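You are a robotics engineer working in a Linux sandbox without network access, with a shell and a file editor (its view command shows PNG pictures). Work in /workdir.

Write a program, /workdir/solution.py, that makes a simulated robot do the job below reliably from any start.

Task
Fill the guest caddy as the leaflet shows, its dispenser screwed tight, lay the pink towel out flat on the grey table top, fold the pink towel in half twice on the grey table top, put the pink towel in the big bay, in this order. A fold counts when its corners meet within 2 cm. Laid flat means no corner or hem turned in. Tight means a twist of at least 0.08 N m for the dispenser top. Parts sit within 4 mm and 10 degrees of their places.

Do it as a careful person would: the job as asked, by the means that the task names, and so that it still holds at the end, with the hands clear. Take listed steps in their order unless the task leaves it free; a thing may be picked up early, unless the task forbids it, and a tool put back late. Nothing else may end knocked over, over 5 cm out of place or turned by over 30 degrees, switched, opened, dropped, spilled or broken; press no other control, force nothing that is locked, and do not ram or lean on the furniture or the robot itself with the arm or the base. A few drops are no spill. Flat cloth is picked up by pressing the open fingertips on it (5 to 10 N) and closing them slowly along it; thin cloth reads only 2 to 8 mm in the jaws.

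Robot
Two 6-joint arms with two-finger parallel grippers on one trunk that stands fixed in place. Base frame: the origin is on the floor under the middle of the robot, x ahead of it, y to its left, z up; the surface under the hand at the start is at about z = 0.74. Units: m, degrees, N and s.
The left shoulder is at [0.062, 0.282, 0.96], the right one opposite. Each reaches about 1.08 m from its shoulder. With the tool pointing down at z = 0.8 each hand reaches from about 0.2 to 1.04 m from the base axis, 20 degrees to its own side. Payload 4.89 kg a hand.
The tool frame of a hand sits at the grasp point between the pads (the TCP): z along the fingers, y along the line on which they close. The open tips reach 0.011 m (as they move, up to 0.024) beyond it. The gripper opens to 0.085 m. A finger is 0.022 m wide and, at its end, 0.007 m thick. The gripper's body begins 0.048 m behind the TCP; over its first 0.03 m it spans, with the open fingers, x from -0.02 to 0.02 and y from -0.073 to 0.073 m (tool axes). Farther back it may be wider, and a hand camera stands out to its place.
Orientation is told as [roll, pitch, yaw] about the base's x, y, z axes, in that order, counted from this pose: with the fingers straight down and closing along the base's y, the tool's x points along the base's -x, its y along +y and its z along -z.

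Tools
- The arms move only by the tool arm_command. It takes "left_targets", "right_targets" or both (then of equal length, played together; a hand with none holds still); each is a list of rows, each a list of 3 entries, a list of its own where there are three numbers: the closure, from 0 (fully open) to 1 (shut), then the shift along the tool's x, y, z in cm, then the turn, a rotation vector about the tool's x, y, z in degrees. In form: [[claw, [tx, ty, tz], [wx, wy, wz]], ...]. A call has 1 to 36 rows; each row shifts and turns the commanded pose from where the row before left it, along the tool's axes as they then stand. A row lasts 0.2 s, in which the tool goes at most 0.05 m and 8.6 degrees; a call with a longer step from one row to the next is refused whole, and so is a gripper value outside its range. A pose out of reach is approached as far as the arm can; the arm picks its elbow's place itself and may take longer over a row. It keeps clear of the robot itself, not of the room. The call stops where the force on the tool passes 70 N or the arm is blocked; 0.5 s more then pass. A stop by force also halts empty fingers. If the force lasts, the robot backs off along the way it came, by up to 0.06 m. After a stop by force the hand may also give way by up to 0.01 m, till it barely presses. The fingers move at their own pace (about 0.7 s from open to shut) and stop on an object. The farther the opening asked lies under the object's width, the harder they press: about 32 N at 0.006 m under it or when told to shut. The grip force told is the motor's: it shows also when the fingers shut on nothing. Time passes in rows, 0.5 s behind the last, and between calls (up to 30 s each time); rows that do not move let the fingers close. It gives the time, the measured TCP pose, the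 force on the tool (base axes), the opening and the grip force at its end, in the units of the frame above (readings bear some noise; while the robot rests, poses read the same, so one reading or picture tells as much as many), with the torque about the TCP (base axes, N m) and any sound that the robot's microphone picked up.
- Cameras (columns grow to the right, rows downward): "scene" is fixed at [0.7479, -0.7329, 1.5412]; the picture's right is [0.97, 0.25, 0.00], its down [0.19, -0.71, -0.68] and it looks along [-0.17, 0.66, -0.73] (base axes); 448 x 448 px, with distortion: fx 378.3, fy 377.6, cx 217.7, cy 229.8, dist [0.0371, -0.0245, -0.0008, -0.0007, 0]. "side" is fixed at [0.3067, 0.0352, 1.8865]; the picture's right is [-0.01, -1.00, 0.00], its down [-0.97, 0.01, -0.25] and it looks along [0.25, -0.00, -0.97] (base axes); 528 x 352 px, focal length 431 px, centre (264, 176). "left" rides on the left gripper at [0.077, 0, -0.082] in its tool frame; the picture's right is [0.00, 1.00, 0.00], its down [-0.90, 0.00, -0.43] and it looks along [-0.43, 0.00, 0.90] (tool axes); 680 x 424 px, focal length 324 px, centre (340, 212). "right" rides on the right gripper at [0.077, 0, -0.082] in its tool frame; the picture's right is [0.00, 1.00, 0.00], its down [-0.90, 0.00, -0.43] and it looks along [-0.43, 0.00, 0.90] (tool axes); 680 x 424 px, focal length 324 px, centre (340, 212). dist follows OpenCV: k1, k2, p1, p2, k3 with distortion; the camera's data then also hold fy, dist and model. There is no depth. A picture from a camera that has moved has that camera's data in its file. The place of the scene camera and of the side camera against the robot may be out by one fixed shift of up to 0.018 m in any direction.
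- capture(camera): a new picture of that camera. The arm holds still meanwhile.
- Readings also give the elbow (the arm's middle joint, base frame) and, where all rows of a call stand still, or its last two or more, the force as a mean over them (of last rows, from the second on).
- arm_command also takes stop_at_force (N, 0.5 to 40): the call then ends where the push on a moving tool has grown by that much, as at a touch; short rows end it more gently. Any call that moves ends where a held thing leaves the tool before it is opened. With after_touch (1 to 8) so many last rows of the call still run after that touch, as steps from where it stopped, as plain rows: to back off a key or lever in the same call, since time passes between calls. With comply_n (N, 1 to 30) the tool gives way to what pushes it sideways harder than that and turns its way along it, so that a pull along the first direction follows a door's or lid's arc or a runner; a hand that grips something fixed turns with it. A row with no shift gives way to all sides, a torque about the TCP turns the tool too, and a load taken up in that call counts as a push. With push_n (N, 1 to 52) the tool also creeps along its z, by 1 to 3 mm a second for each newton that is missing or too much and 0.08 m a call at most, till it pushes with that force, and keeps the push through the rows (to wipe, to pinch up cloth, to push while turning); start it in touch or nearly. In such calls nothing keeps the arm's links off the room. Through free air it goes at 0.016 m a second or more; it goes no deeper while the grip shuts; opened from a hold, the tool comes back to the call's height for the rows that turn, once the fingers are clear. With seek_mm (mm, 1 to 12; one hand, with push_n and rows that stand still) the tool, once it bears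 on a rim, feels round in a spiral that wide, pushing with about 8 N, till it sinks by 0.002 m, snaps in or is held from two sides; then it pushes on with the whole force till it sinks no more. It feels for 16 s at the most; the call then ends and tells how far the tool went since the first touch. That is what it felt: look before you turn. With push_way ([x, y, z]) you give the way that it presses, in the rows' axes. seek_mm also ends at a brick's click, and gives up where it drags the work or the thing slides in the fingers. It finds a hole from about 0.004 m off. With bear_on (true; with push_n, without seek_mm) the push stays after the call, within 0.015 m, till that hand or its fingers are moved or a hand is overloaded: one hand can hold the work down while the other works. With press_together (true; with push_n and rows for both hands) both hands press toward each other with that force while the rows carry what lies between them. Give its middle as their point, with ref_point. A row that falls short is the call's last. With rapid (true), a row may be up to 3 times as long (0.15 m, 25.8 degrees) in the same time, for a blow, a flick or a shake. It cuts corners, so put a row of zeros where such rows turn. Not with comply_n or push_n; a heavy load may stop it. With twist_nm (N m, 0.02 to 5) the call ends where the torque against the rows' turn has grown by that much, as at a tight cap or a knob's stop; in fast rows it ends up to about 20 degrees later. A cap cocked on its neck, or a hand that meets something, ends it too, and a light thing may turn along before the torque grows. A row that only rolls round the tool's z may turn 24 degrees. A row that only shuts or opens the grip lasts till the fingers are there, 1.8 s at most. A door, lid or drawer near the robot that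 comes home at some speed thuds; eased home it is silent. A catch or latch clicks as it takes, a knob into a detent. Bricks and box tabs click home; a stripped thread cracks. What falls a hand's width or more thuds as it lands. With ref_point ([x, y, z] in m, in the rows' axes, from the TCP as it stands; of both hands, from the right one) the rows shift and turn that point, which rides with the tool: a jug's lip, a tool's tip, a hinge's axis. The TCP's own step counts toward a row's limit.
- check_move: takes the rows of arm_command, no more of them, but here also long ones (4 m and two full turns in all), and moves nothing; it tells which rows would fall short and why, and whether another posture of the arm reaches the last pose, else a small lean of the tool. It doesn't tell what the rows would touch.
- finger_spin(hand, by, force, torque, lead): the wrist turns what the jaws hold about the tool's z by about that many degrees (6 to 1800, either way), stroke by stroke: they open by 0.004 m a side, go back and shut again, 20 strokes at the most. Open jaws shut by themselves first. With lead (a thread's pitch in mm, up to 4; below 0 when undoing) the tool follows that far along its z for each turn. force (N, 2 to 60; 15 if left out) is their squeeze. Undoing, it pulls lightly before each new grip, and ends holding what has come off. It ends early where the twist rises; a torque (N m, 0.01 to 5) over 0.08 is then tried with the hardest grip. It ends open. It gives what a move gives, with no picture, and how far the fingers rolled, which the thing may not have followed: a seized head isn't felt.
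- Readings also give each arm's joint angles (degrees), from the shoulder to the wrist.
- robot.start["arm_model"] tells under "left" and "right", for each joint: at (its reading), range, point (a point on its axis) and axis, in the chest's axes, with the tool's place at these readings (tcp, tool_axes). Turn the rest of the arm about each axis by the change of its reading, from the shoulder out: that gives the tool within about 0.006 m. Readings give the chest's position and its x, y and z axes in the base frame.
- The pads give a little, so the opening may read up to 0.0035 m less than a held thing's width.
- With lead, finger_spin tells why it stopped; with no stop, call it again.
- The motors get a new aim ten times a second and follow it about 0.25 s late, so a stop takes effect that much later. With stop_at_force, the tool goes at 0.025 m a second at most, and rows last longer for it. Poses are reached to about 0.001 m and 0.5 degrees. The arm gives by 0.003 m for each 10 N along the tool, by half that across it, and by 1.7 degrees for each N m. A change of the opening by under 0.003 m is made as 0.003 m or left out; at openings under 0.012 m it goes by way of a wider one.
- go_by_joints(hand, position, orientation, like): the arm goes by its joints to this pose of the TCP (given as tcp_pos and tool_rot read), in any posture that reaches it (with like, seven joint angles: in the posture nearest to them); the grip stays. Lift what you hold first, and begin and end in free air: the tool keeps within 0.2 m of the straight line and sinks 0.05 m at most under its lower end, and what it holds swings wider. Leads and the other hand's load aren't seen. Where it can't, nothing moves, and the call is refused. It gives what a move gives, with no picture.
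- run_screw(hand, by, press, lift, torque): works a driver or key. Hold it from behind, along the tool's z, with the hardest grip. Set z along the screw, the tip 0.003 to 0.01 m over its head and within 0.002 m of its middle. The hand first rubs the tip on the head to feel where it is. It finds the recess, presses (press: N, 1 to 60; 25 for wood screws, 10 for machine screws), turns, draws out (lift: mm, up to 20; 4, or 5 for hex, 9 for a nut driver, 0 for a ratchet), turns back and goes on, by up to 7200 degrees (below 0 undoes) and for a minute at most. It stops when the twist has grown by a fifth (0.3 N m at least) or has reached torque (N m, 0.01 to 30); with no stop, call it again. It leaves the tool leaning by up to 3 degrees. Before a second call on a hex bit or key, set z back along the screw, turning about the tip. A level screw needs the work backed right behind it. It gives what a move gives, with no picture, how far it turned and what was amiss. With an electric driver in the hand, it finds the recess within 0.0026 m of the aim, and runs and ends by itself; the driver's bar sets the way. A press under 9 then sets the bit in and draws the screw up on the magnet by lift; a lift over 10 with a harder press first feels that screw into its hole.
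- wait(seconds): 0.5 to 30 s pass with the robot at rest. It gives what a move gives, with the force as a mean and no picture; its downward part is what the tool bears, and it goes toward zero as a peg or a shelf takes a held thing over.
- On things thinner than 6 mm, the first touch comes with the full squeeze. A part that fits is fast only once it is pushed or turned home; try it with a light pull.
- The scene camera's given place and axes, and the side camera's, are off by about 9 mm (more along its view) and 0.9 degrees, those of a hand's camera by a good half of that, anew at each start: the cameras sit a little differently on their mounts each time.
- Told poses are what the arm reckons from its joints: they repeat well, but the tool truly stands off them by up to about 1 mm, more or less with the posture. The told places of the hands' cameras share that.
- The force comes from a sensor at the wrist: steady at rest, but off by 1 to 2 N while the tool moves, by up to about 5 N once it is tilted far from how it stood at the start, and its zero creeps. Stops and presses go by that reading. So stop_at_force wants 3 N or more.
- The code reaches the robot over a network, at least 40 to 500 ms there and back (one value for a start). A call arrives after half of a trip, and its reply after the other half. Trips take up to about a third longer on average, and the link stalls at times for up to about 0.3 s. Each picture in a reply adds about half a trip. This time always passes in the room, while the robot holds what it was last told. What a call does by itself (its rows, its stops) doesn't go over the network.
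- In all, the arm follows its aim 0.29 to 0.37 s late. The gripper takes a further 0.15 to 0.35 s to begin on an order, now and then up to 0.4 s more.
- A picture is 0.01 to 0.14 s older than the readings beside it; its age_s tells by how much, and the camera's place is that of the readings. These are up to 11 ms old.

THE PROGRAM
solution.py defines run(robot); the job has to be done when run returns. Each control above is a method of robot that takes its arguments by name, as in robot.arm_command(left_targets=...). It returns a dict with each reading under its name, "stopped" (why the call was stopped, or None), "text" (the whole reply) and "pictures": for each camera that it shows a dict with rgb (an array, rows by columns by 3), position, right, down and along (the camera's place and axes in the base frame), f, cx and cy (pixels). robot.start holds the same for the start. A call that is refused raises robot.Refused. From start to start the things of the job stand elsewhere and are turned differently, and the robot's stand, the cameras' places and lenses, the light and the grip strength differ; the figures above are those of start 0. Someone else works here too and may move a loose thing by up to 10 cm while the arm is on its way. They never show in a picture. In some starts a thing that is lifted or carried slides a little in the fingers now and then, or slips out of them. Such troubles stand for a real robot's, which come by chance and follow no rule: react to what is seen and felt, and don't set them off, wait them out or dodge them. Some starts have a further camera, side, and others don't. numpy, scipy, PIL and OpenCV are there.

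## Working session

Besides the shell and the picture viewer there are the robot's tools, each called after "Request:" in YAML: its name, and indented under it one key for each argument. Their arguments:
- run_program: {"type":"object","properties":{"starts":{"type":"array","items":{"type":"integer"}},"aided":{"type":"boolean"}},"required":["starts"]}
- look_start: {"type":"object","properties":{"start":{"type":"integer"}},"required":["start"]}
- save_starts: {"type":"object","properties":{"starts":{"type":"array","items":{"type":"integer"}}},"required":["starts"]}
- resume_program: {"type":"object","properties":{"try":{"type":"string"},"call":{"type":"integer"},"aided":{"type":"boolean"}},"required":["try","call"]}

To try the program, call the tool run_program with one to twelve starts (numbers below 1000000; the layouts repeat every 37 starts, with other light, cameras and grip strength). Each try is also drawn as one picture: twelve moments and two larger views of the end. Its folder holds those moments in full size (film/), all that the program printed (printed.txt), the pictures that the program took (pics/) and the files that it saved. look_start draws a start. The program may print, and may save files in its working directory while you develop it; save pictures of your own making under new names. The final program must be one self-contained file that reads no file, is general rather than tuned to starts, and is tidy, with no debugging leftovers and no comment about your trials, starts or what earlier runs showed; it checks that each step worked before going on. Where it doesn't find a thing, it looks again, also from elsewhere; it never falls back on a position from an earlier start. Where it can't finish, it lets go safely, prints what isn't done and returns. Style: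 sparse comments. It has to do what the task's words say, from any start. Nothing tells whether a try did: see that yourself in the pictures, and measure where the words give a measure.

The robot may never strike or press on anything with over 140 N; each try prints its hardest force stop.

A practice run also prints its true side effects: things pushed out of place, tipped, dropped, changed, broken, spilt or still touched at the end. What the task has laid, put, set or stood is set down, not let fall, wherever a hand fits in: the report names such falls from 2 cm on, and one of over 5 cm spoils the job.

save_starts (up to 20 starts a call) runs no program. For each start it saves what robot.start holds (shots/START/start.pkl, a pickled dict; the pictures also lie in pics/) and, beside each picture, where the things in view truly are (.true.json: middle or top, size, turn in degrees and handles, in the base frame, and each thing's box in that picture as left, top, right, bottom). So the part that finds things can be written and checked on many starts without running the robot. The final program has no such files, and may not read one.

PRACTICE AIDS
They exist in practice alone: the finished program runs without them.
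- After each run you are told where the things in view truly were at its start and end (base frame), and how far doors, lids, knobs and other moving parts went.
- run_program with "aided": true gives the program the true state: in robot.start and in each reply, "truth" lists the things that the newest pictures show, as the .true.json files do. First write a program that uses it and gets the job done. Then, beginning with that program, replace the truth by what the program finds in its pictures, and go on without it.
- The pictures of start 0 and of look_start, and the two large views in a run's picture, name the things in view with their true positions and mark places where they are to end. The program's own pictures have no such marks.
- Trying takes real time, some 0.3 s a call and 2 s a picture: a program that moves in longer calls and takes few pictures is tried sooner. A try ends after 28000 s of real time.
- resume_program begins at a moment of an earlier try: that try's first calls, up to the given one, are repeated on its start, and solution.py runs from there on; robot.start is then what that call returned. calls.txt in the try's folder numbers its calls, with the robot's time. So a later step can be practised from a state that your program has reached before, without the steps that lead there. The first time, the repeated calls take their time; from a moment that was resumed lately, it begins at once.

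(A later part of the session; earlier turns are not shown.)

```bash
cd /workdir && cat src/g_fill.py
```

```text
COLLAR, PAST_SPOUT = 0.0318, 0.076


class Filling(Job):
    """Fitting the parts. The right hand brings each one to the caddy's bay, the left one takes it on from there."""

    def find_parts(self, views):
        for name in ('lid', 'soap', 'jar', 'holder', 'bottle', 'pump'):
            self.search(name, views, self.room.board.p, 0.34)

    def install(self, name):
        self.tried, self.staged, self.turned, doubts = [], False, 0, 0
        for _ in range(12):
            try:
                if doubts > 1:
                    doubts = 0
                    self.find_caddy(self.left)
                hand, views = self.sight(name)
                if not self.is_seated(name):
                    self.advance(hand, name, views)
                elif name != 'pump' or self.screw():
                    pose = self.room.parts[name]
                    self.room.parts[name] = Pose(at(pose.p, self.room.goal(name).p[2]), rz(pose.yaw))
                    return
            except Failed as trouble:
                print(f'{name}: {trouble}')
                log('FAILED', name, trouble)  #D
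                doubts += 1
                self.back_off()
        raise Failed(f'the {name} could not be fitted')

    def is_seated(self, name):
        pose, goal, slack = self.room.parts[name], self.room.goal(name), 2 if name == 'pump' else 1
        turn = abs(wrap(pose.yaw - goal.yaw, SAME_AFTER[name])) if SAME_AFTER[name] >= 90 else 0
        if norm(pose.p - goal.p) < 0.03: log('seated?', name, (pose.p - goal.p) * 1000, pose.tilt, turn, TRUTH.get(NAMES[name]))  #D
        return (norm((pose.p - goal.p)[:2]) < 0.0035 * slack and pose.tilt < 6 * slack and turn < 8
                and -0.0045 < pose.p[2] - goal.p[2] < (0.003 if name == 'lid' else 0.0045 * slack))

    def hand_for(self, name):
        return self.left if self.room.parts[name].p[1] > self.room.caddy.p[1] - 0.14 else self.right

    def sight(self, name):
        """Look at a part from close by, and farther afield if it is not there; returns the hand for it and its pictures."""
        room, staged = self.room, self.staged
        self.staged = False
        if staged and name != 'pump':
            return self.left, []
        for k in range(3):
            if name in room.parts:
                hand, spot = self.hand_for(name), room.parts[name](0, 0, MIDDLE[name])
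                views = self.views(hand, spot, 0.23, (35, -35) if name == 'pump' and hand is self.right else (0,))
                if views and hand is self.left and not self.track_caddy(hand, views[0]):
                    continue
                loose = (0.003, 0.003, 0.002, 3, 3, 6) if norm(room.parts[name].p - room.goal(name).p) < 0.012 else (0.005, 0.005, 0.003, 4, 4, 6)
                if views and self.refit(name, views, loose):
                    return hand, views
                views += self.views(hand, at(spot, TABLE), 0.38, (40, -40))
                if self.search(name, views, spot, 0.2):
                    if hand is self.hand_for(name):
                        return hand, best_views(views, room.parts[name].p, 2)
                    continue
            for hand, middle in ((self.right, room.board(0.05, 0.05, 0)), (self.left, room.caddy(0.05, -0.05, 0))):
                views = [v for yaw in (70, 0, -70) for v in self.views(hand, middle + (0.1 + 0.03 * k) * heading(yaw + 20 * k), 0.4, (yaw,))]
                if views and self.search(name, views, middle, 0.45):
                    break
        raise Failed('it is not to be seen')

    def advance(self, hand, name, views):
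        """Bring a part one carry nearer to its place."""
        room, pose = self.room, self.room.parts[name]
        stage, home = room.caddy(0, BAY_Y - 0.015, FLOOR), room.goal(name)
        turns, goals = [rz(a) for a in range(0, 360, SAME_AFTER[name])], []
        if hand is self.left and (name == 'pump' or pose.tilt < 30):
            goals += [(Pose(home.p, home.R @ R), 2.5 * (name == 'pump' and k > 0)) for k, R in enumerate(turns)]
        elif name != 'pump':
            goals += [(Pose(stage, room.caddy.R @ R), 0) for R in turns]
        if pose.tilt > 30 and (hand is self.right or not room.in_bay(name)):
            for spin in (12, 168) if name == 'pump' else range(0, 360, 90):
                R = room.caddy.R @ rot([-103 if name == 'pump' else -90, 0, 0]) @ rz(spin)
                p = room.caddy(np.clip(0.47 - room.caddy.p[0], -0.03, 0.05), BAY_Y, FLOOR) - R[:, 2] * (0 if name == 'pump' else MIDDLE[name])
                goals.append((Pose(at(p, stage[2] - (SHAPES[name].points @ R[2]).min()), R), 3))
        grasp = self.pick(hand, name, goals, views)
        final = norm(grasp.goal.p - home.p) < 0.02
        self.put(hand, name, grasp, final)
        self.staged = not final

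    def pick(self, hand, name, goals, views):
        room, shape = self.room, SHAPES[name]
        for _ in range(3):
            grasp = plan_grasp(room, hand, self.rest(self.other(hand)).p, name, goals, self.tried)
            if not grasp:
                raise Failed('no way to take it')
            start = room.parts[name] @ grasp.hold
            log('plan', name, hand.side, grasp.cost, 'w', grasp.width, grasp.opening, 'yaw', round(yaw_of(start.R)), 'lean', round(angle(start.R[:, 2], -UP)), 'goal tilt', round(grasp.goal.tilt))  #D
            back = tip_reach(grasp.opening) - grasp.hold.inverse()(shape.points)[:, 2].min() + 0.025
            self.tried.append(grasp)
            self.move(hand, start + -min(back, 0.09) * start.R[:, 2], claw_for(grasp.opening))
            self.tried.pop()
            views = views[-2:] + [self.look(hand)]
            if not self.refit(name, views, share=0.55 if name == 'pump' else 0.7):
                raise Failed('it is no longer there')
            if norm((room.parts[name] @ grasp.hold).p - start.p) < 0.006:
                break
        start = room.parts[name] @ grasp.hold
        z = start.R[:, 2]
        self.body.go(hand, (start.p - z * ((start.p - hand.p) @ z - 0.005), start.R), (start.p,), step=0.005, stop_at_force=6)
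        show(self.body, 'down', hand, start.p)  #D
        if (start.p - hand.p) @ z > 0.005:
            self.tried.append(grasp)
            raise Failed('the fingers did not get down to it')
        self.body.go(hand, (None, None, 1.0))
        show(self.body, 'shut', hand)  #D
        if abs(hand.gap - grasp.width) > 0.005:
            self.tried.append(grasp)
            self.body.go(hand, (None, None, claw_for(grasp.opening)))
            raise Failed('the grip missed')
        grip = hand.pose.inverse() @ room.parts[name]
        hand.held = (name, grip + (0, (grasp.hold.inverse().p - grip.p)[1], 0))
        self.origin, self.width = hand.pose, grasp.width
        return grasp

    def feel_grip(self, hand):
        name, grip = hand.held
        if hand.gap < min(0.004, self.width / 2):
            pose, hand.held = hand.pose @ grip, None
            self.room.parts[name] = Pose(at(pose.p, min(pose.p[2], TABLE + 0.02)), pose.R)
            raise Failed('it slipped from the fingers')
        if abs(hand.gap - self.width) > 0.007:
            raise Failed('it has shifted in the fingers')

    def bring(self, hand, pose):
        """Carry what is held to a pose, feeling whether it stays in the jaws."""
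        self.feel_grip(hand)
        try:
            self.move(hand, pose)
        except Failed:
            self.feel_grip(hand)
            self.move(hand, pose)
        self.feel_grip(hand)

    def lower(self, hand, end, aside=0):
        """Go down toward a pose, at first aside of it, till what is held touches; returns how far above it the hand is then."""
        top = hand.p[2] - end.p[2]
        heights = np.r_[np.arange(top, 0.008, -0.0048), np.arange(min(top, 0.006), -0.005, -0.002)]
        self.body.go(hand, *[(end.p + h * UP + aside * ramp(h, 0.015, 0.05), end.R) for h in heights], stop_at_force=4)
        show(self.body, 'lower', hand, end.p)  #D
        return hand.p[2] - end.p[2]

    def seat(self, hand, name, end):
        """Lower a part into its place, feeling about if it lands on a rim; returns whether it went in."""
        high, across = self.lower(hand, end), unit(at(hand.R[:, 1], 0))
        if name == 'pump':
            for turn in (90, -90, 0, 180):
                if high > 0.05:
                    self.body.go(hand, (hand.p + 0.006 * UP,))
                    high = self.lower(hand, end, 0.005 * rz(turn) @ across)
            if 0.0035 < high < 0.012:
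                self.body.go(hand, (None,), push_n=8, seek_mm=3, push_way=(hand.R.T @ -UP).tolist())
                show(self.body, 'seek', hand, end.p)  #D
            return hand.p[2] - end.p[2] < 0.01
        home = 0.0025 if name == 'lid' else 0.004
        for offset in np.vstack([ring(0.0012, n=5), ring(0.0024, n=7)]):
            if home < high < 0.024:
                self.body.go(hand, (hand.p + 0.003 * UP,))
                high = self.lower(hand, end + offset)
        return high <= home

    def let_go(self, hand):
        name, grip = hand.held
        self.room.parts[name], hand.held = hand.pose @ grip, None
        self.body.go(hand, (None, None, claw_for(max(hand.gap + 0.01, 0.02))), (None,), (hand.p - 0.05 * hand.R[:, 2],), step=0.025)

    def put(self, hand, name, grasp, final):
        room = self.room
        place = (room.goal(name) if final else room.caddy).inverse() @ grasp.goal
        depth = {'pump': 0.068, 'lid': 0.008, 'soap': 0.02}.get(name, 0.01) if final else 0.003

        def end():
            return (room.goal(name) if final else room.caddy) @ place @ hand.held[1].inverse()

        self.body.go(hand, (hand.p + 0.025 * UP,), step=0.02)
        show(self.body, 'lifted', hand)  #D
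        for k in range(3):
            self.bring(hand, end() + (depth + 0.025) * UP)
            view = self.look(hand)
            room.parts[name] = fit_held(name, hand.pose @ hand.held[1], view)
            q = room.parts[name]; log('in hand', name, support(SHAPES[name], q, [view]), (hand.pose.inverse()(q(0, 0, MIDDLE[name])) - hand.held[1](0, 0, MIDDLE[name])) * 1000, rotvec(hand.R.T @ q.R @ hand.held[1].R.T).round(1), err(name, q))  #D
            hand.held = (name, hand.pose.inverse() @ room.parts[name])
            if not self.track_caddy(hand, view):
                continue
            if not final or name not in SEATS or self.refit(SEATS[name][0], [view], (0.002, 0.002, 0.0003, 0.3, 0.3, 2), 0.5) or name != 'pump' or k:
                break
            self.find_caddy(hand)
        else:
            raise Failed('the caddy does not stay in its place')
        if not final:
            self.lower(hand, end())
        elif not self.seat(hand, name, end()):
            self.tried.append(grasp)
            raise Failed('it does not go into its place')
        self.let_go(hand)
        if final and name == 'pump':
            room.parts[name] = Pose(room.goal(name).p, rz(room.parts[name].yaw))

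    def back_off(self):
        """Set down what is held where it came from, and draw the hands back."""
        for hand in self.hands:
            if hand.held:
                try:
                    self.body.go(hand, (hand.p + (0.075 if hand.held[0] == 'pump' else 0.03) * UP,), step=0.02)
                    self.move(hand, self.origin + 0.04 * UP)
                    self.lower(hand, self.origin)
                except Failed:
                    self.lower(hand, Pose(at(hand.p, TABLE + 0.03), hand.R))
                self.let_go(hand)
            if hand.p[2] < 0.9:
                self.body.go(hand, (hand.p - 0.05 * hand.R[:, 2],), (at(hand.p - 0.05 * hand.R[:, 2], 0.95),))

    def screw(self):
        """Turn the pump by its collar, gripped square to the spout; returns whether it is tight."""
        hand, room = self.left, self.room
        grip = at(room.parts['bottle'].p, TABLE + FLOOR + 0.088 + tip_reach(COLLAR))
        spout, wrist, tight = room.parts['pump'].yaw, None, False
        for _ in range(12):
            stroke = 140 + (spout - hand.swing(grip) + 20) % 180
            first = hand.swing(grip) + stroke - 160
            if wrist is None:
                self.move(hand, Pose(grip + 0.05 * UP, tool(first)), claw_for(PAST_SPOUT))
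                if self.body.go(hand, (grip,), step=0.005, stop_at_force=6):
                    raise Failed('the fingers met something on the way down')
            else:
                self.body.go(hand, (None, None, claw_for(PAST_SPOUT)))
                self.body.roll(hand, wrist - first, 23)
            self.body.go(hand, (grip,), (None, None, 1.0))
            show(self.body, 'regrip', hand, grip)  #D
            if abs(hand.gap - COLLAR) > 0.004:
                break
            before = hand.q[5]
            stop = self.body.roll(hand, stroke, 10 if self.turned + stroke < 480 else max(5, stroke / 36), push_n=4, twist_nm=0.13)
            done = abs(hand.q[5] - before)
            spout, wrist, self.turned = spout - done, first - done, self.turned + done
            show(self.body, 'twist', hand, grip); log('   ', self.turned, spout, hand.torque, hand.q[5])  #D
            if stop:
                tight = self.turned > 400
                if not tight:
                    self.body.roll(hand, -min(90, done + 1), 10)
                    spout, self.turned = spout + min(90, done + 1), self.turned + 150
                break
        room.parts['pump'] = Pose(room.parts['pump'].p, rz(spout))
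        self.body.go(hand, (None, None, claw_for(0.06)), (None,), (hand.p + 0.06 * UP,), step=0.03)
        if tight:
            self.sight('pump')
        return tight and self.is_seated('pump')
```

```bash
cd /workdir && awk '$1>=100 && $1<=280' runs/037_start15/log.txt | cut -c1-330 | head -90
```

```text
 102 lower l off [-0.2 -1.   0. ] yaw 0 F [0.4,0.1,-1.9] gap 50.1 stopped in row 12 (left hand): the force on the tool changed by as much as was asked; the commanded pose now lies on the row's line, as far along as the tool go
 106 pic 17 l
 106 caddy [-0.101,-1.046] -0.218 0.819 156 err [-0.5  0.3 -0.4] tilt 0/0
 106 refit bottle 1 0.798 err [0.5 0.3 0.4] tilt 0/0
 106 seated? bottle [0.2,0.507,-0.098] 0.277 0.639 {'name': 'square dispenser bottle', 'centre': [0.689, 0.361, 0.791], 'size': [0.05, 0.05, 0.091], 'yaw': 0.0, 'tilt': 0, 'foot_top_z': [0.746, 0.837]}
 109 pic 18 r
 112 pic 19 r
 112 refit pump 2 0.712 err [-0.1 -1.2  0.6] tilt 101/103
 112 plan pump right 5.423 w 0.032 0.048 yaw 26 lean 15 goal tilt 103
 117 pic 20 r
 117 refit pump 3 0.718 err [-0.2 -1.   0.9] tilt 102/103
 120 down r off [-0.1  0.1  0.4] yaw 26 F [-0.2,-0.2,0.5] gap 48.0 
 121 shut r [0.56,-0.268,0.776] yaw 26 F [-0.2,-0.3,0.4] gap 32.1 
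 122 lifted r [0.56,-0.268,0.801] yaw 26 F [-0.4,-0.3,-0.5] gap 32.1 
 126 pic 21 r
 126 in hand pump 0.750 [-0.918,-0.391,-0.116] [-0.0,-0.0,-0.2] err [ 0.4 -1.2  1.2] tilt 103/104
 126 caddy [1.081,-0.294] -0.161 0.801 66 err [ 0.6 -0.   0.2] tilt 0/0
 129 lower r off [-0.2  0.2  1.8] yaw 92 F [-0.1,-0.9,1.6] gap 32.1 stopped in row 10 (right hand): the force on the tool changed by as much as was asked; the commanded pose now lies on the row's line, as far along as the tool g
 136 pic 22 l
 136 caddy [0.277,-0.024] -0.362 0.853 263 err [-0.2  0.3 -0.4] tilt 0/0
 136 refit pump 1 0.720 err [-0.4 -0.1  0.5] tilt 103/103
 136 plan pump left 4.643 w 0.032 0.048 yaw 91 lean 48 goal tilt 0
 141 pic 23 l
 141 refit pump 2 0.686 err [-1.5  0.4  3.8] tilt 105/103
 145 down l off [-0.2 -0.4  0.2] yaw 91 F [-1.4,2.9,0.4] gap 48.0 
 146 shut l [0.564,0.243,0.778] yaw 91 F [-1.4,2.9,0.7] gap 32.1 
 148 lifted l [0.564,0.242,0.803] yaw 91 F [-1.6,2.8,0.0] gap 32.1 
 152 pic 24 l
 152 in hand pump 0.414 [-0.18,0.18,0.086] [-0.0,-1.0,0.0] err [ 0.2 -3.3 -1. ] tilt 1/2
 152 caddy [-0.076,0.745] -0.500 0.357 6 err [-0.3  1.  -0.4] tilt 0/0
 152 refit bottle 1 0.522 err [-1.3 -0.2  0.5] tilt 0/0
 158 lower l off [0.6 0.3 6.7] yaw 98 F [2.0,-1.4,-0.1] gap 32.1 stopped in row 21 (left hand): the force on the tool changed by as much as was asked; the commanded pose now lies on the row's line, as far along as the tool go
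 175 seek l off [0.5 0.1 3.3] yaw 97 F [2.3,-0.4,6.4] gap 32.1 
 182 pic 25 l
 182 caddy [-0.506,0.012] -0.270 0.834 182 err [-0.7  0.3 -0.4] tilt 0/0
 182 refit pump 1 0.258 err [-1.7  3.7 -4.9] tilt 1/10
 185 pic 26 l
 189 pic 27 l
 189 search pump 0.456 err [ -1.2 -57.9 -62.6] tilt 101/10
 189 FAILED pump no way to take it
 210 pic 28 l
 210 caddy [0.118,0.665] -0.198 0.818 160 err [-0.6  0.9 -0.4] tilt 0/0
 210 refit pump 1 0.462 err [  0.4 -58.1 -62.9] tilt 100/10
 210 FAILED pump no way to take it
 215 pic 29 l
 218 pic 30 l
 218 find caddy [-0.14,-0.852,0.0] -0.186 0.848 err [-0.7  0.1 -0.4] tilt 0/0
 220 pic 31 l
 220 caddy [0.175,0.592] -0.230 0.826 160 err [-0.5  0.7 -0.4] tilt 0/0
 220 refit pump 1 0.451 err [  1.8 -56.6 -59.7] tilt 118/11
 220 FAILED pump no way to take it
 225 pic 32 l
 225 caddy [0.154,-0.09] -0.173 0.817 156 err [-0.4  0.6 -0.3] tilt 0/0
 225 refit pump 1 0.474 err [  2.9 -57.2 -58.3] tilt 120/12
 225 FAILED pump no way to take it
 230 pic 33 l
 232 pic 34 l
 232 find caddy [-0.044,-0.577,-0.0] -0.161 0.855 err [-0.4  0.  -0.4] tilt 0/0
 235 pic 35 l
 235 caddy [-0.025,0.685] -0.269 0.823 158 err [-0.5  0.7 -0.4] tilt 0/0
 235 refit pump 1 0.465 err [  2.1 -57.9 -59. ] tilt 119/11
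 235 FAILED pump no way to take it
 240 pic 36 l
 240 caddy [0.403,-0.234] -0.232 0.789 152 err [-0.1  0.5 -0.3] tilt 0/0
 240 refit pump 1 0.469 err [  3.2 -57.5 -58.2] tilt 121/11
 240 FAILED pump no way to take it
 245 pic 37 l
 248 pic 38 l
 248 find caddy [-0.472,-0.475,-0.0] -0.220 0.850 err [-0.5 -0.  -0.3] tilt 0/0
 250 pic 39 l
 250 caddy [-0.208,0.996] -0.290 0.840 153 err [-0.7  1.  -0.3] tilt 0/0
 250 refit pump 1 0.472 err [  4.2 -57.  -55.5] tilt 122/11
 250 FAILED pump no way to take it
 255 pic 40 l
 255 caddy [0.024,-0.471] -0.168 0.818 154 err [-0.7  0.5 -0.3] tilt 0/0
 255 refit pump 1 0.457 err [  4.8 -55.8 -53.6] tilt 121/11
 255 FAILED pump no way to take it
 260 pic 41 l
 262 pic 42 l
 262 find caddy [0.275,-0.463,0.0] -0.219 0.848 err [-0.4  0.  -0.3] tilt 0/0
 265 pic 43 l
 265 caddy [0.104,0.977] -0.248 0.831 151 err [-0.3  1.  -0.3] tilt 0/0
 265 refit pump 1 0.469 err [  4.1 -56.7 -55. ] tilt 121/11
 265 FAILED pump no way to take it
 269 pic 44 l
 269 caddy [0.093,-0.748] -0.148 0.818 148 err [-0.2  0.3 -0.3] tilt 0/0
 269 refit pump 1 0.480 err [  2.5 -56.8 -57. ] tilt 120/11
 269 FAILED pump no way to take it
 269 CRASH Traceback (most recent call last):
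 274 pic 45 r
```

```bash
cd /workdir && cat src/h_towel.py
```

```text
AWAY, LEFT = vec(1, 0, 0), vec(0, 1, 0)
HANG, ZONE = 0.235, 0.47
HEM, ASIDE, BITE = 0.008, 0.018, 0.044


class Bite:
    """A pinch near a tip of the cloth, which lies this way from it.

    At an edge the outer finger starts at the offset and closes inward; with no offset both close on the tip itself.
    The tool may lean about the closing line, tilt so that the outer finger scoops under a thick edge,
    and recline as it lays the cloth down, so that the layers do not shear.
    """

    def __init__(self, tip, way, inward, offset, yaw, opening, layers=1, lean=0, tilt=0, recline=0, level=TABLE):
        self.tip, self.inward, self.offset, self.yaw, self.lean, self.tilt = tip, inward, offset, yaw, lean, tilt
        self.twist, self.opening, self.layers, self.recline, self.level = yaw - bearing(way), opening, layers, recline, level

    @property
    def travel(self):
        """The tool's way while it closes."""
        return rot(np.cross(UP, self.inward) * self.tilt) @ self.inward * self.opening / 2 * (self.offset is not None)

    def pose(self, hand):
        height = 0.0035 * self.layers + 0.006 + abs(self.lean) / 6000 - self.travel[2] / 2
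        tips = at(self.tip if self.offset is None else self.tip + self.offset + self.travel, self.level + height)
        R = rot(np.cross(self.inward, UP) * self.tilt) @ rot(self.inward * self.lean) @ tool(self.yaw)
        R = hand.eased(tips + 0.02 * UP, R, self.inward)
        return Pose(tips - R[:, 2] * tip_reach(self.opening), R)

    def carried(self, hand, tips, way, share=0):
        """The tool's pose when the cloth leaves the jaws this way, with a share of its recline."""
        R = rot(np.cross(way, UP) * self.recline * share) @ rot(way * self.lean) @ tool(bearing(way) + self.twist)
        R = hand.eased(tips - R[:, 2] * tip_reach(0), R)
        return Pose(tips + abs(self.lean) / 6000 * UP - R[:, 2] * tip_reach(0), R)


class Handling(Job):
    """Looking at, pinching and carrying cloth."""

    def tips(self, hand):
        return hand.pose(0, 0, tip_reach(hand.gap))

    def holds(self, hand):
        return hand.claw > 0.99 and hand.gap > 0.001

    def way(self, hand):
        """The way that the cloth leaves the jaws."""
        return heading(yaw_of(hand.R) - hand.bite.twist)

    def carry(self, *stations, step=0.04):
        """Take hands through stations, each {hand: (finger tips, way that the cloth leaves the jaws)}."""
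        paths, last = {h: [] for h in stations[0]}, {h: h.pose for h in stations[0]}
        for station in stations:
            goals = {h: h.bite.carried(h, *place) for h, place in station.items()}
            shares = (0.5, 1) if max(norm(rotvec(last[h].R.T @ q.R)) for h, q in goals.items()) > 40 else (1,)
            for h, q in goals.items():
                paths[h] += [(s.p, s.R) for s in h.sweep(last[h], q, shares)]
            last = goals
        stop = self.body.play(paths, step=step)
        if 'held thing' in (stop or '') and min(h.gap for h in paths) > 0.002:
            log('carry on', stop[:80])  #D
            nearest = np.argmin(sum(np.linalg.norm([p for p, _ in path] - h.p, axis=1) for h, path in paths.items()))
            stop = self.body.play({h: path[nearest:] for h, path in paths.items()}, step=step)
        for h in paths: show(self.body, 'carry', h, last[h].p)  #D
        if stop or min(h.gap for h in paths) < 0.001:
            raise Failed(f'the towel was lost or caught ({stop})')

    def raised(self, hands, *heights):
        """Stations straight above the hands."""
        return [{h: (self.tips(h) + z * UP, self.way(h)) for h in hands} for z in heights]

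    def hover(self, goals):
        """Take hands to poses through the free air over the table; an idle hand makes way."""
        for h in self.hands:
            if h not in goals and not self.holds(h) and norm(h.p - self.rest(h).p) > 0.02:
                goals[h] = (self.rest(h), 0.0)
        paths = {}
        for h, (goal, claw) in goals.items():
            level = max(min(h.p[2], goal.p[2]), TABLE + (0.14 if norm((goal.p - h.p)[:2]) > 0.06 else 0))
            passing = max(h.p[1], goal.p[1]) > self.room.caddy.p[1] - 0.02
            paths[h] = [(at(q.p, max(q.p[2], level, TABLE + 0.23 * (passing and q.p[1] > self.room.caddy.p[1] - 0.17))), q.R, claw)
                        for q in h.sweep(h.pose, goal, (0, 0.33, 0.67, 1))] + [(goal.p, goal.R)]
        stop = self.body.play(paths) if paths else None
        if stop == FELL_SHORT:
            stop = [self.body.play({h: paths[h][1:]}) for h in sorted(paths, key=lambda h: h.p[0]) * 2][-1]
        if stop:
            raise Failed(f'the arm stopped on its way ({stop})')

    def outline(self, hand, target, distance, z=CLOTH, yaw=0, pitches=(16, 6, -4, 26, -14, -24), radius=0.6):
        """Look down on the towel; the target appears just above the fingers."""
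        poses = [aimed(at(target, TABLE) + 0.21 * distance * heading(yaw), tool(yaw, pitch), distance) for pitch in pitches]
        self.hover({hand: (next((q for q in poses if hand.reaches(q)), poses[2]), 0.0)})
        outline = Outline(self.look(hand), z, target, radius)
        towel_log(outline)  #D
        return outline

    def can_pinch(self, hand, bite):
        try:
            pose = bite.pose(hand)
        except Failed:
            return False
        cloud = pose(gripper_cloud(bite.opening))
        return (self.room.clearance(cloud[cloud[:, 2] > TABLE + 0.02]) > 0.002
                and (not self.holds(self.other(hand)) or self.body.apart({hand: pose + 0.06 * UP}) > 0.02))

    def handiest(self, hand, tip, way, later, choices, opening, level=TABLE):
        """Of the choices (way to close, offset), the best pinch for cloth that is to lie another way later; or None."""
        bites = [Bite(tip, way, inward, offset, bearing(inward) + side, opening, level=level) for inward, offset in choices for side in (90, -90)]
        bites.sort(key=lambda b: wrap(b.yaw - hand.swing(tip)) ** 2 + 2 * wrap(bearing(later) + b.twist + 15 * hand.sign) ** 2)
        return next((b for b in bites if self.can_pinch(hand, b)), None)

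    def bite(self, hand, corner, later, partner=None):
        """A pinch at a corner. Cloth buckles best along a hem; if possible, that toward a partner corner."""
        hems = [rz(turn) @ corner.inward for turn in (45, -45)]
        choices = [(a, HEM * a + ASIDE * b) for a, b in (hems, hems[::-1])]
        first = [] if partner is None else [max(choices, key=lambda c: c[0] @ (partner - corner.tip))]
        return (self.handiest(hand, corner.tip, corner.inward, later, first, BITE)
                or self.handiest(hand, corner.tip, corner.inward, later, choices, BITE))

    def close(self, bites, press):
        """Shut the pressed fingers slowly; cloth that buckles away from a pad may interrupt that."""
        for _ in range(5):
            shares = np.r_[np.linspace(0, 1, math.ceil(max(h.gap for h in bites) / 0.0052) + 1)[1:], 1, 1]
            stop = self.body.play({h: [(h.p + t * b.travel * h.gap / b.opening, None, claw_for((1 - t) * h.gap)) for t in shares]
                                   for h, b in bites.items()}, push_n=press)
            if stop: log('close', stop[:60], [h.gap for h in bites])  #D
            if 'held thing' not in (stop or ''):
                break
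        return stop

    def pinch(self, bites):
        """Press the open finger tips on the cloth and close them along it; returns the hands that missed."""
        starts = {h: b.pose(h) for h, b in bites.items()}
        press = max(10 if b.layers > 1 else 7 if b.level == TABLE else 5 for b in bites.values())
        self.hover({h: (q + 0.03 * UP, claw_for(bites[h].opening)) for h, q in starts.items()})
        self.body.play({h: [(q.p,)] for h, q in starts.items()}, step=0.005, stop_at_force=16)
        stop = self.body.play({h: [(None,)] * 6 for h in bites}, push_n=press)
        stop = stop or self.close(bites, press)
        for h, b in bites.items():
            h.bite = b
            show(self.body, 'pinch %.0f c%d' % (b.opening * 1000, which(b.tip)), h, starts[h].p); log('  at', h.side[0], self.tips(h) * 1000)  #D
        missed = [h for h, b in bites.items() if stop or not 0.0007 + 0.0015 * b.layers < h.gap < 0.01 + 0.005 * b.layers]
        if missed:
            self.release(missed)
        return missed

    def take(self, bites):
        """Pinch up the cloth; a hand that misses looks again and bites wider."""
        if not all(bites.values()):
            raise Failed('the cloth is out of reach')
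        for _ in range(3):
            bites = {h: bites[h] for h in self.pinch(bites)}
            if not bites:
                return
            for h, b in bites.items():
                b.opening = min(b.opening + 0.009, 0.08)
                if b.offset is not None and b.layers == 1:
                    corners = self.outline(h, b.tip + 0.02 * AWAY, 0.28).corners
                    b.tip = min([c.tip for c in corners if norm(c.tip - b.tip) < 0.04] or [b.tip], key=lambda p: norm(p - b.tip))
                    b.offset = b.offset + 0.003 * b.inward
        raise Failed('the cloth could not be pinched')

    def release(self, hands, cramped=False):
        """Open by the outer finger as far as there is room, so that the pinched ridge falls flat, and lift off."""
        paths = {}
        for h in hands:
            wider = 0.022 if cramped else h.bite.opening - h.gap
            out = unit(at(h.R[:, 1], 0)) * np.sign(wrap(h.bite.yaw - bearing(h.bite.inward))) * wider / 2
            away = (((1, 0.02), (1, 0.06), (1, 0.06)) if cramped else ((1.3, 0.02), (1.4, 0.06), (1.4, 0.06))
                    if h.bite.offset is not None else ((1.5, 0.004), (1.9, 0.012), (1.9, 0.06)))
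            clouds = [(t * away[0][0] * out, h.pose(gripper_cloud(round(h.gap + t * wider, 3))) + 0.002 * UP) for t in (0.2, 0.4, 0.6, 0.8, 1)]
            share = next((s for s in (1, 0.6, 0.2, -0.3) if all(self.room.leeway(c + s * d) > 0.001 for d, c in clouds)), -0.6)
            if share < 1: log('release', h.side, share)  #D
            paths[h] = [(h.p + t * share * out, None, claw_for(h.gap + t * wider)) for t in (0.25, 0.5, 0.75, 1, 1, 1)]
            paths[h] += [(h.p + t * share * out + z * UP,) for t, z in away]
        self.body.play(paths, step=0.021)

    def drop(self, in_place=False):
        """Set down what is still held of the towel, drawn out so that a corner shows, or in place if it lies there already."""
        held, c = [h for h in self.hands if self.holds(h)], self.centre
        if held and in_place and max(self.tips(h)[2] for h in held) < TABLE + 0.035:
            self.release(held)
            held = []
        if len(held) == 2:
            self.release([self.right])
        if held:
            hand, way = held[0], -held[0].sign * LEFT
            with contextlib.suppress(Failed):
                self.hover({})
            self.carry(*self.raised([hand], 0.03))
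            self.hover({})
            self.carry(*[{hand: (c + d * way + z * UP, way)} for d, z in ((0.1, 0.36), (0.17, 0.36), (0.14, 0.28), (0.02, 0.15), (-0.13, 0.025))])
            self.release([hand])
        self.hover({})

    def recover(self, trouble, in_place=False):
        """Report a setback with the towel and free the hands."""
        print(f'towel: {trouble}')
        log('FAILED', trouble)  #D
        try:
            self.drop(in_place)
        except Failed as again:
            print(f'towel: {again}')
            log('FAILED again', again)  #D
            for hand in filter(self.holds, self.hands):
                self.body.go(hand, (at(hand.p, TABLE + 0.08),), stop_at_force=6)
                self.release([hand])

    def nudge(self, hand, face, way, shift):
        """Slide a thing along by pushing on its face with the flanks of both fingers."""
        p = face - 0.011 * way + (0.003 + tip_reach(0.085)) * UP
        R = hand.eased(p, tool(bearing(way) % 180), AWAY)
        self.hover({hand: (Pose(p - 0.008 * way + 0.04 * UP, R), 0.0)})
        self.body.go(hand, (p - 0.008 * way,), step=0.014)
        self.body.go(hand, (p + shift * way,), step=0.005, stop_at_force=25)
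        show(self.body, 'nudge', hand)  #D
        moved = (hand.p - p) @ way * way
        self.body.go(hand, (hand.p - 0.006 * way,), (hand.p - 0.006 * way + 0.06 * UP,))
        return moved

    def free_band(self):
        """The levels y between which the table is free of the board and the caddy."""
        return self.room.board(0, 0.085, 0)[1], self.room.caddy(vec(-1, 1)[:, None] * (0.13, 0, 0) - (0, 0.14, 0))[:, 1].min()

    def ease_caddy(self):
        """Where the towel would be cramped, slide the empty caddy aside a little; returns whether it did."""
        room, (low, high) = self.room, self.free_band()
        shift = min(ZONE - 0.03 - high + low, 0.035)
        if shift > 0.008:
            room.caddy += self.nudge(self.left, room.caddy(0, 0.0446, FLOOR + 0.005), room.caddy.R[:, 1], shift)
        return shift > 0.008

    def make_room(self):
        """Slide the board aside a little and mark out where the towel is to lie."""
        room, (low, high) = self.room, self.free_band()
        shift = min(ZONE - high + low, 0.04)
        if shift > 0.008:
            room.board = Pose(room.board.p + self.nudge(self.right, room.board(0, 0.085, 0), -room.caddy.R[:, 1], shift), room.caddy.R)
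        low, high = self.free_band()
        self.near, self.far = room.caddy.p[0] - 0.18, room.caddy.p[0] + 0.15
        if room.leaflet:
            foot = room.leaflet(np.linspace(-0.21, 0.21, 15)[:, None] * LEFT)
            self.far = min(foot[foot[:, 1] < high + 0.02, 0], default=self.far)
        x = min(self.far - SHORT / 2 - 0.045, max(0.49, (self.near + self.far) / 2))
        self.centre = vec(x, min(max((low + high) / 2, high - ZONE / 2), high - LONG / 2 - 0.016), TABLE)
        log('zone', self.near, self.far, low, high, self.centre, shift)  #D


class Spreading(Handling):
    """Laying the towel out flat."""

    def stretch(self):
        """Draw the hands apart till the cloth between them is taut; returns its length."""
        n = min(34, int((0.49 - norm(self.tips(self.left) - self.tips(self.right))) / 0.007))
        rows = {h.side + '_targets': [[1.0, (h.R.T @ LEFT * h.sign * d).tolist(), [0, 0, 0]] for d in [0.35] * max(n, 1) + [-0.4]] for h in self.hands}
        self.body.call('arm_command', **rows, stop_at_force=3.5, after_touch=1)
        if min(h.gap for h in self.hands) < 0.001:
            raise Failed('the towel slipped')
        return norm(self.tips(self.left) - self.tips(self.right))

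    def lift(self, x, z, ways):
        """Raise the two held corners side by side and pull the cloth between them taut."""
        apart = np.clip(norm(self.tips(self.left) - self.tips(self.right)), 0.26, 0.39)
        self.carry({h: (self.tips(h) + 0.05 * UP - h.sign * 0.005 * (apart > 0.26) * LEFT, self.way(h)) for h in self.hands},
                   {h: (vec(x, self.centre[1] + h.sign * apart / 2, z), way) for h, way in zip(self.hands, ways)})
        return self.stretch()

    def drape(self, start, end, hang, ways, low):
        """Lay the hanging cloth down so that it trails from the level x = start to the hands at x = end."""
        s = np.sign(end - start)
        path = [(start, hang + 0.02), (start + s * 0.035, hang - 0.015), (end - s * 0.4 * hang, 0.45 * hang + low),
                (end - s * 0.035, 0.02 + low), (end - s * 0.01, low + 0.002), (end, low)]
        aside = min(0, self.free_band()[1] - 0.03 - self.tips(self.left)[1])
        self.carry(*[{h: (vec(x, self.tips(h)[1] + aside, TABLE + z), way) for h, way in zip(self.hands, ways)} for x, z in path], step=0.025)

    def lay_edge(self, s):
        """With the corners of a long edge in the hands, lift the towel and lay it out; s = 1 lays away from the robot."""
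        ways = [unit(vec(-s, -h.sign, 0)) for h in self.hands]
        start = np.clip(self.centre[0] - s * (SHORT / 2 + 0.07), max(self.near - 0.03, 0.24), self.far)
        end = min(start + s * max(0.255, SHORT / 2 - 0.035 + abs(self.centre[0] - start)), self.far - 0.05)
        length = self.lift(start, TABLE + HANG + 0.05, ways)
        log('edge length', length, [round(wrap(h.bite.twist + bearing(w), 180)) for h, w in zip(self.hands, ways)])  #D
        peek(self)  #D
        self.drape(start, end, HANG, ways, 0.008)
        self.release(self.hands)

    def let_corner_go(self, hand):
        way = -hand.sign * LEFT
        self.carry({hand: (at(self.tips(hand), TABLE + 0.012) + 0.035 * way, way)})
        self.release([hand])

    def first_corner(self, heap):
        """Pinch a corner that stands out from the heap, with whichever hand suits; returns that hand."""
        options = [(heap.awkwardness(c, heading(55 * h.sign)) + 1.5 * (h is self.right) + sum(0.7 for p in self.bitten if norm(p - c.tip) < 0.03), h, c)
                   for h in self.hands for c in heap.corners + [heap.tip(heading(a)) for a in range(0, 360, 60)]]
        for _, hand, corner in sorted(options, key=lambda o: o[0]):
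            bite = self.bite(hand, corner, -hand.sign * LEFT)
            if bite:
                self.bitten.append(corner.tip)
                self.take({hand: bite})
                return hand
        raise Failed('no corner is within reach')

    def trail(self, hand):
        """Hang the towel from the held corner and drag it till a clean corner trails behind; returns that."""
        way, c = -hand.sign * LEFT, self.centre
        for turn in (0, 45, -45):
            self.hover({})
            self.carry(*self.raised([hand], 0.03, 0.1), {hand: (c + 0.15 * way + 0.51 * UP, rz(turn) @ way)})
            if turn:
                beat = (hand.R.T @ (7.5 * UP - 6 * way))
                self.body.call('arm_command', **{hand.side + '_targets': [[1.0, (beat * s).tolist(), [0, 0, 0]] for s in (1, -1, 0) * 3 + (0,)]}, rapid=True)
            self.carry(*[{hand: (c + way * d + z * UP, rz(turn) @ way)} for d, z in ((0.13, 0.46), (0.07, 0.41), (-0.1, 0.34), (-0.27, 0.27))])
            outline = self.outline(self.other(hand), c + 0.06 * way, 0.36)
            last = outline.tip(way)
            log('last', norm(last.tip - self.tips(hand)))  #D
            if norm(last.tip - self.tips(hand)) < 0.335:
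                raise Failed('what is held is no corner')
            corners = [q for q in outline.corners if (last.tip - q.tip) @ way < 0.09 and (q.tip - self.tips(hand)) @ way > 0.19]
            corner = min(corners + [last], key=lambda q: q.fault + (last.tip - q.tip) @ way / 0.2 + angle(q.inward, -way) / 200)
            log('trailing', corner.tip, corner.fault, norm(corner.tip - self.tips(hand)))  #D
            if corner.fault < 1.15:
                break
        return corner

    def open_out(self, hand):
        """From any corner in this hand: get hold of a long edge, if need be by way of a diagonal, and lay that out."""
        c, ways = self.centre, (-LEFT, LEFT)
        other, corner = self.other(hand), self.trail(hand)
        self.take({other: self.bite(other, corner, hand.sign * LEFT)})
        s = np.sign(np.cross(self.tips(hand) - corner.tip, corner.inward)[2]) * hand.sign
        length = self.lift(c[0], TABLE + 0.28, ways)
        log('diagonal', length, s)  #D
        peek(self)  #D
        if length < 0.398:
            return self.lay_edge(s)
        start = min(self.far - 0.035, c[0] + 0.15)
        self.drape(start, start - 0.25, 0.21, ways, 0.045)
        self.take_flap(vec(start - 0.11, c[1], 0))

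    def take_flap(self, flaps):
        """Of the towel doubled along its diagonal, take the upper flap by its long edge and lay it out."""
        hand = self.left
        self.let_corner_go(hand)
        outline = self.outline(hand, flaps + 0.07 * LEFT - 0.03 * AWAY, 0.38)
        if outline.right_flap_on_top(flaps):
            log('right flap')  #D
            corner = self.outline(hand, flaps + (-0.09, 0.16, 0), 0.3).tip(heading(115))
            self.take({hand: self.bite(hand, corner, unit(vec(-1, -1, 0)), corner.tip + heading(-70))})
            hand = self.right
            self.let_corner_go(hand)
            outline = self.outline(hand, flaps - 0.05 * LEFT, 0.33)
        held = self.tips(self.other(hand))
        tips = outline.flaps(flaps) or [outline.tip(heading(18 * hand.sign))]
        corner = min(tips, key=lambda c: abs(norm(c.tip - held) - 0.36))
        self.take({hand: self.bite(hand, corner, unit(vec(-1, -hand.sign, 0)), held)})
        self.lay_edge(1)

    def take_long_edge(self, outline, last):
        """Pinch two corners that bound a long edge, rather not that held last; returns which way to lay it, or 0."""
        pairs, slack = [], 1.8 if outline.share > 0.75 else 1
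        for a in outline.corners:
            for b in outline.corners:
                along = a.tip - b.tip
                off = abs(angle(a.inward, -along) - 45) + abs(angle(b.inward, along) - 45)
                if (along[1] > 0.25 and abs(norm(along) - LONG) < 0.023 * slack and max(a.fault, b.fault) < 1.4 * slack and off < 28 * slack
                        and np.cross(along, a.inward)[2] * np.cross(along, b.inward)[2] > 0):
                    pairs.append((a.fault + b.fault + off / 20 + abs(norm(along) - LONG) / 0.01 + 1.5 * last * -a.inward[0], a, b))
        for _, a, b in sorted(pairs, key=lambda p: p[0]):
            s = np.sign(np.cross(a.tip - b.tip, a.inward)[2])
            bites = {h: self.bite(h, c, vec(-s, -h.sign, 0), d.tip) for h, c, d in zip(self.hands, (a, b), (b, a))}
            if all(bites.values()):
                self.take(bites)
                return s
        return 0

    def spread(self):
        """Work on the towel till it lies flat; returns its outline."""
        self.bitten, s = [], 0
        for _ in range(10):
            try:
                outline = self.outline(self.right, self.centre, 0.52)
                if outline.is_flat():
                    return outline
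                if NOW[0] > V.get('limit', 1e9): break  #D
                s = outline.share > 0.55 and self.take_long_edge(outline, s)
                self.lay_edge(s) if s else self.open_out(self.first_corner(outline))
            except Failed as trouble:
                self.recover(trouble)
        raise Failed('it does not lie flat')
```

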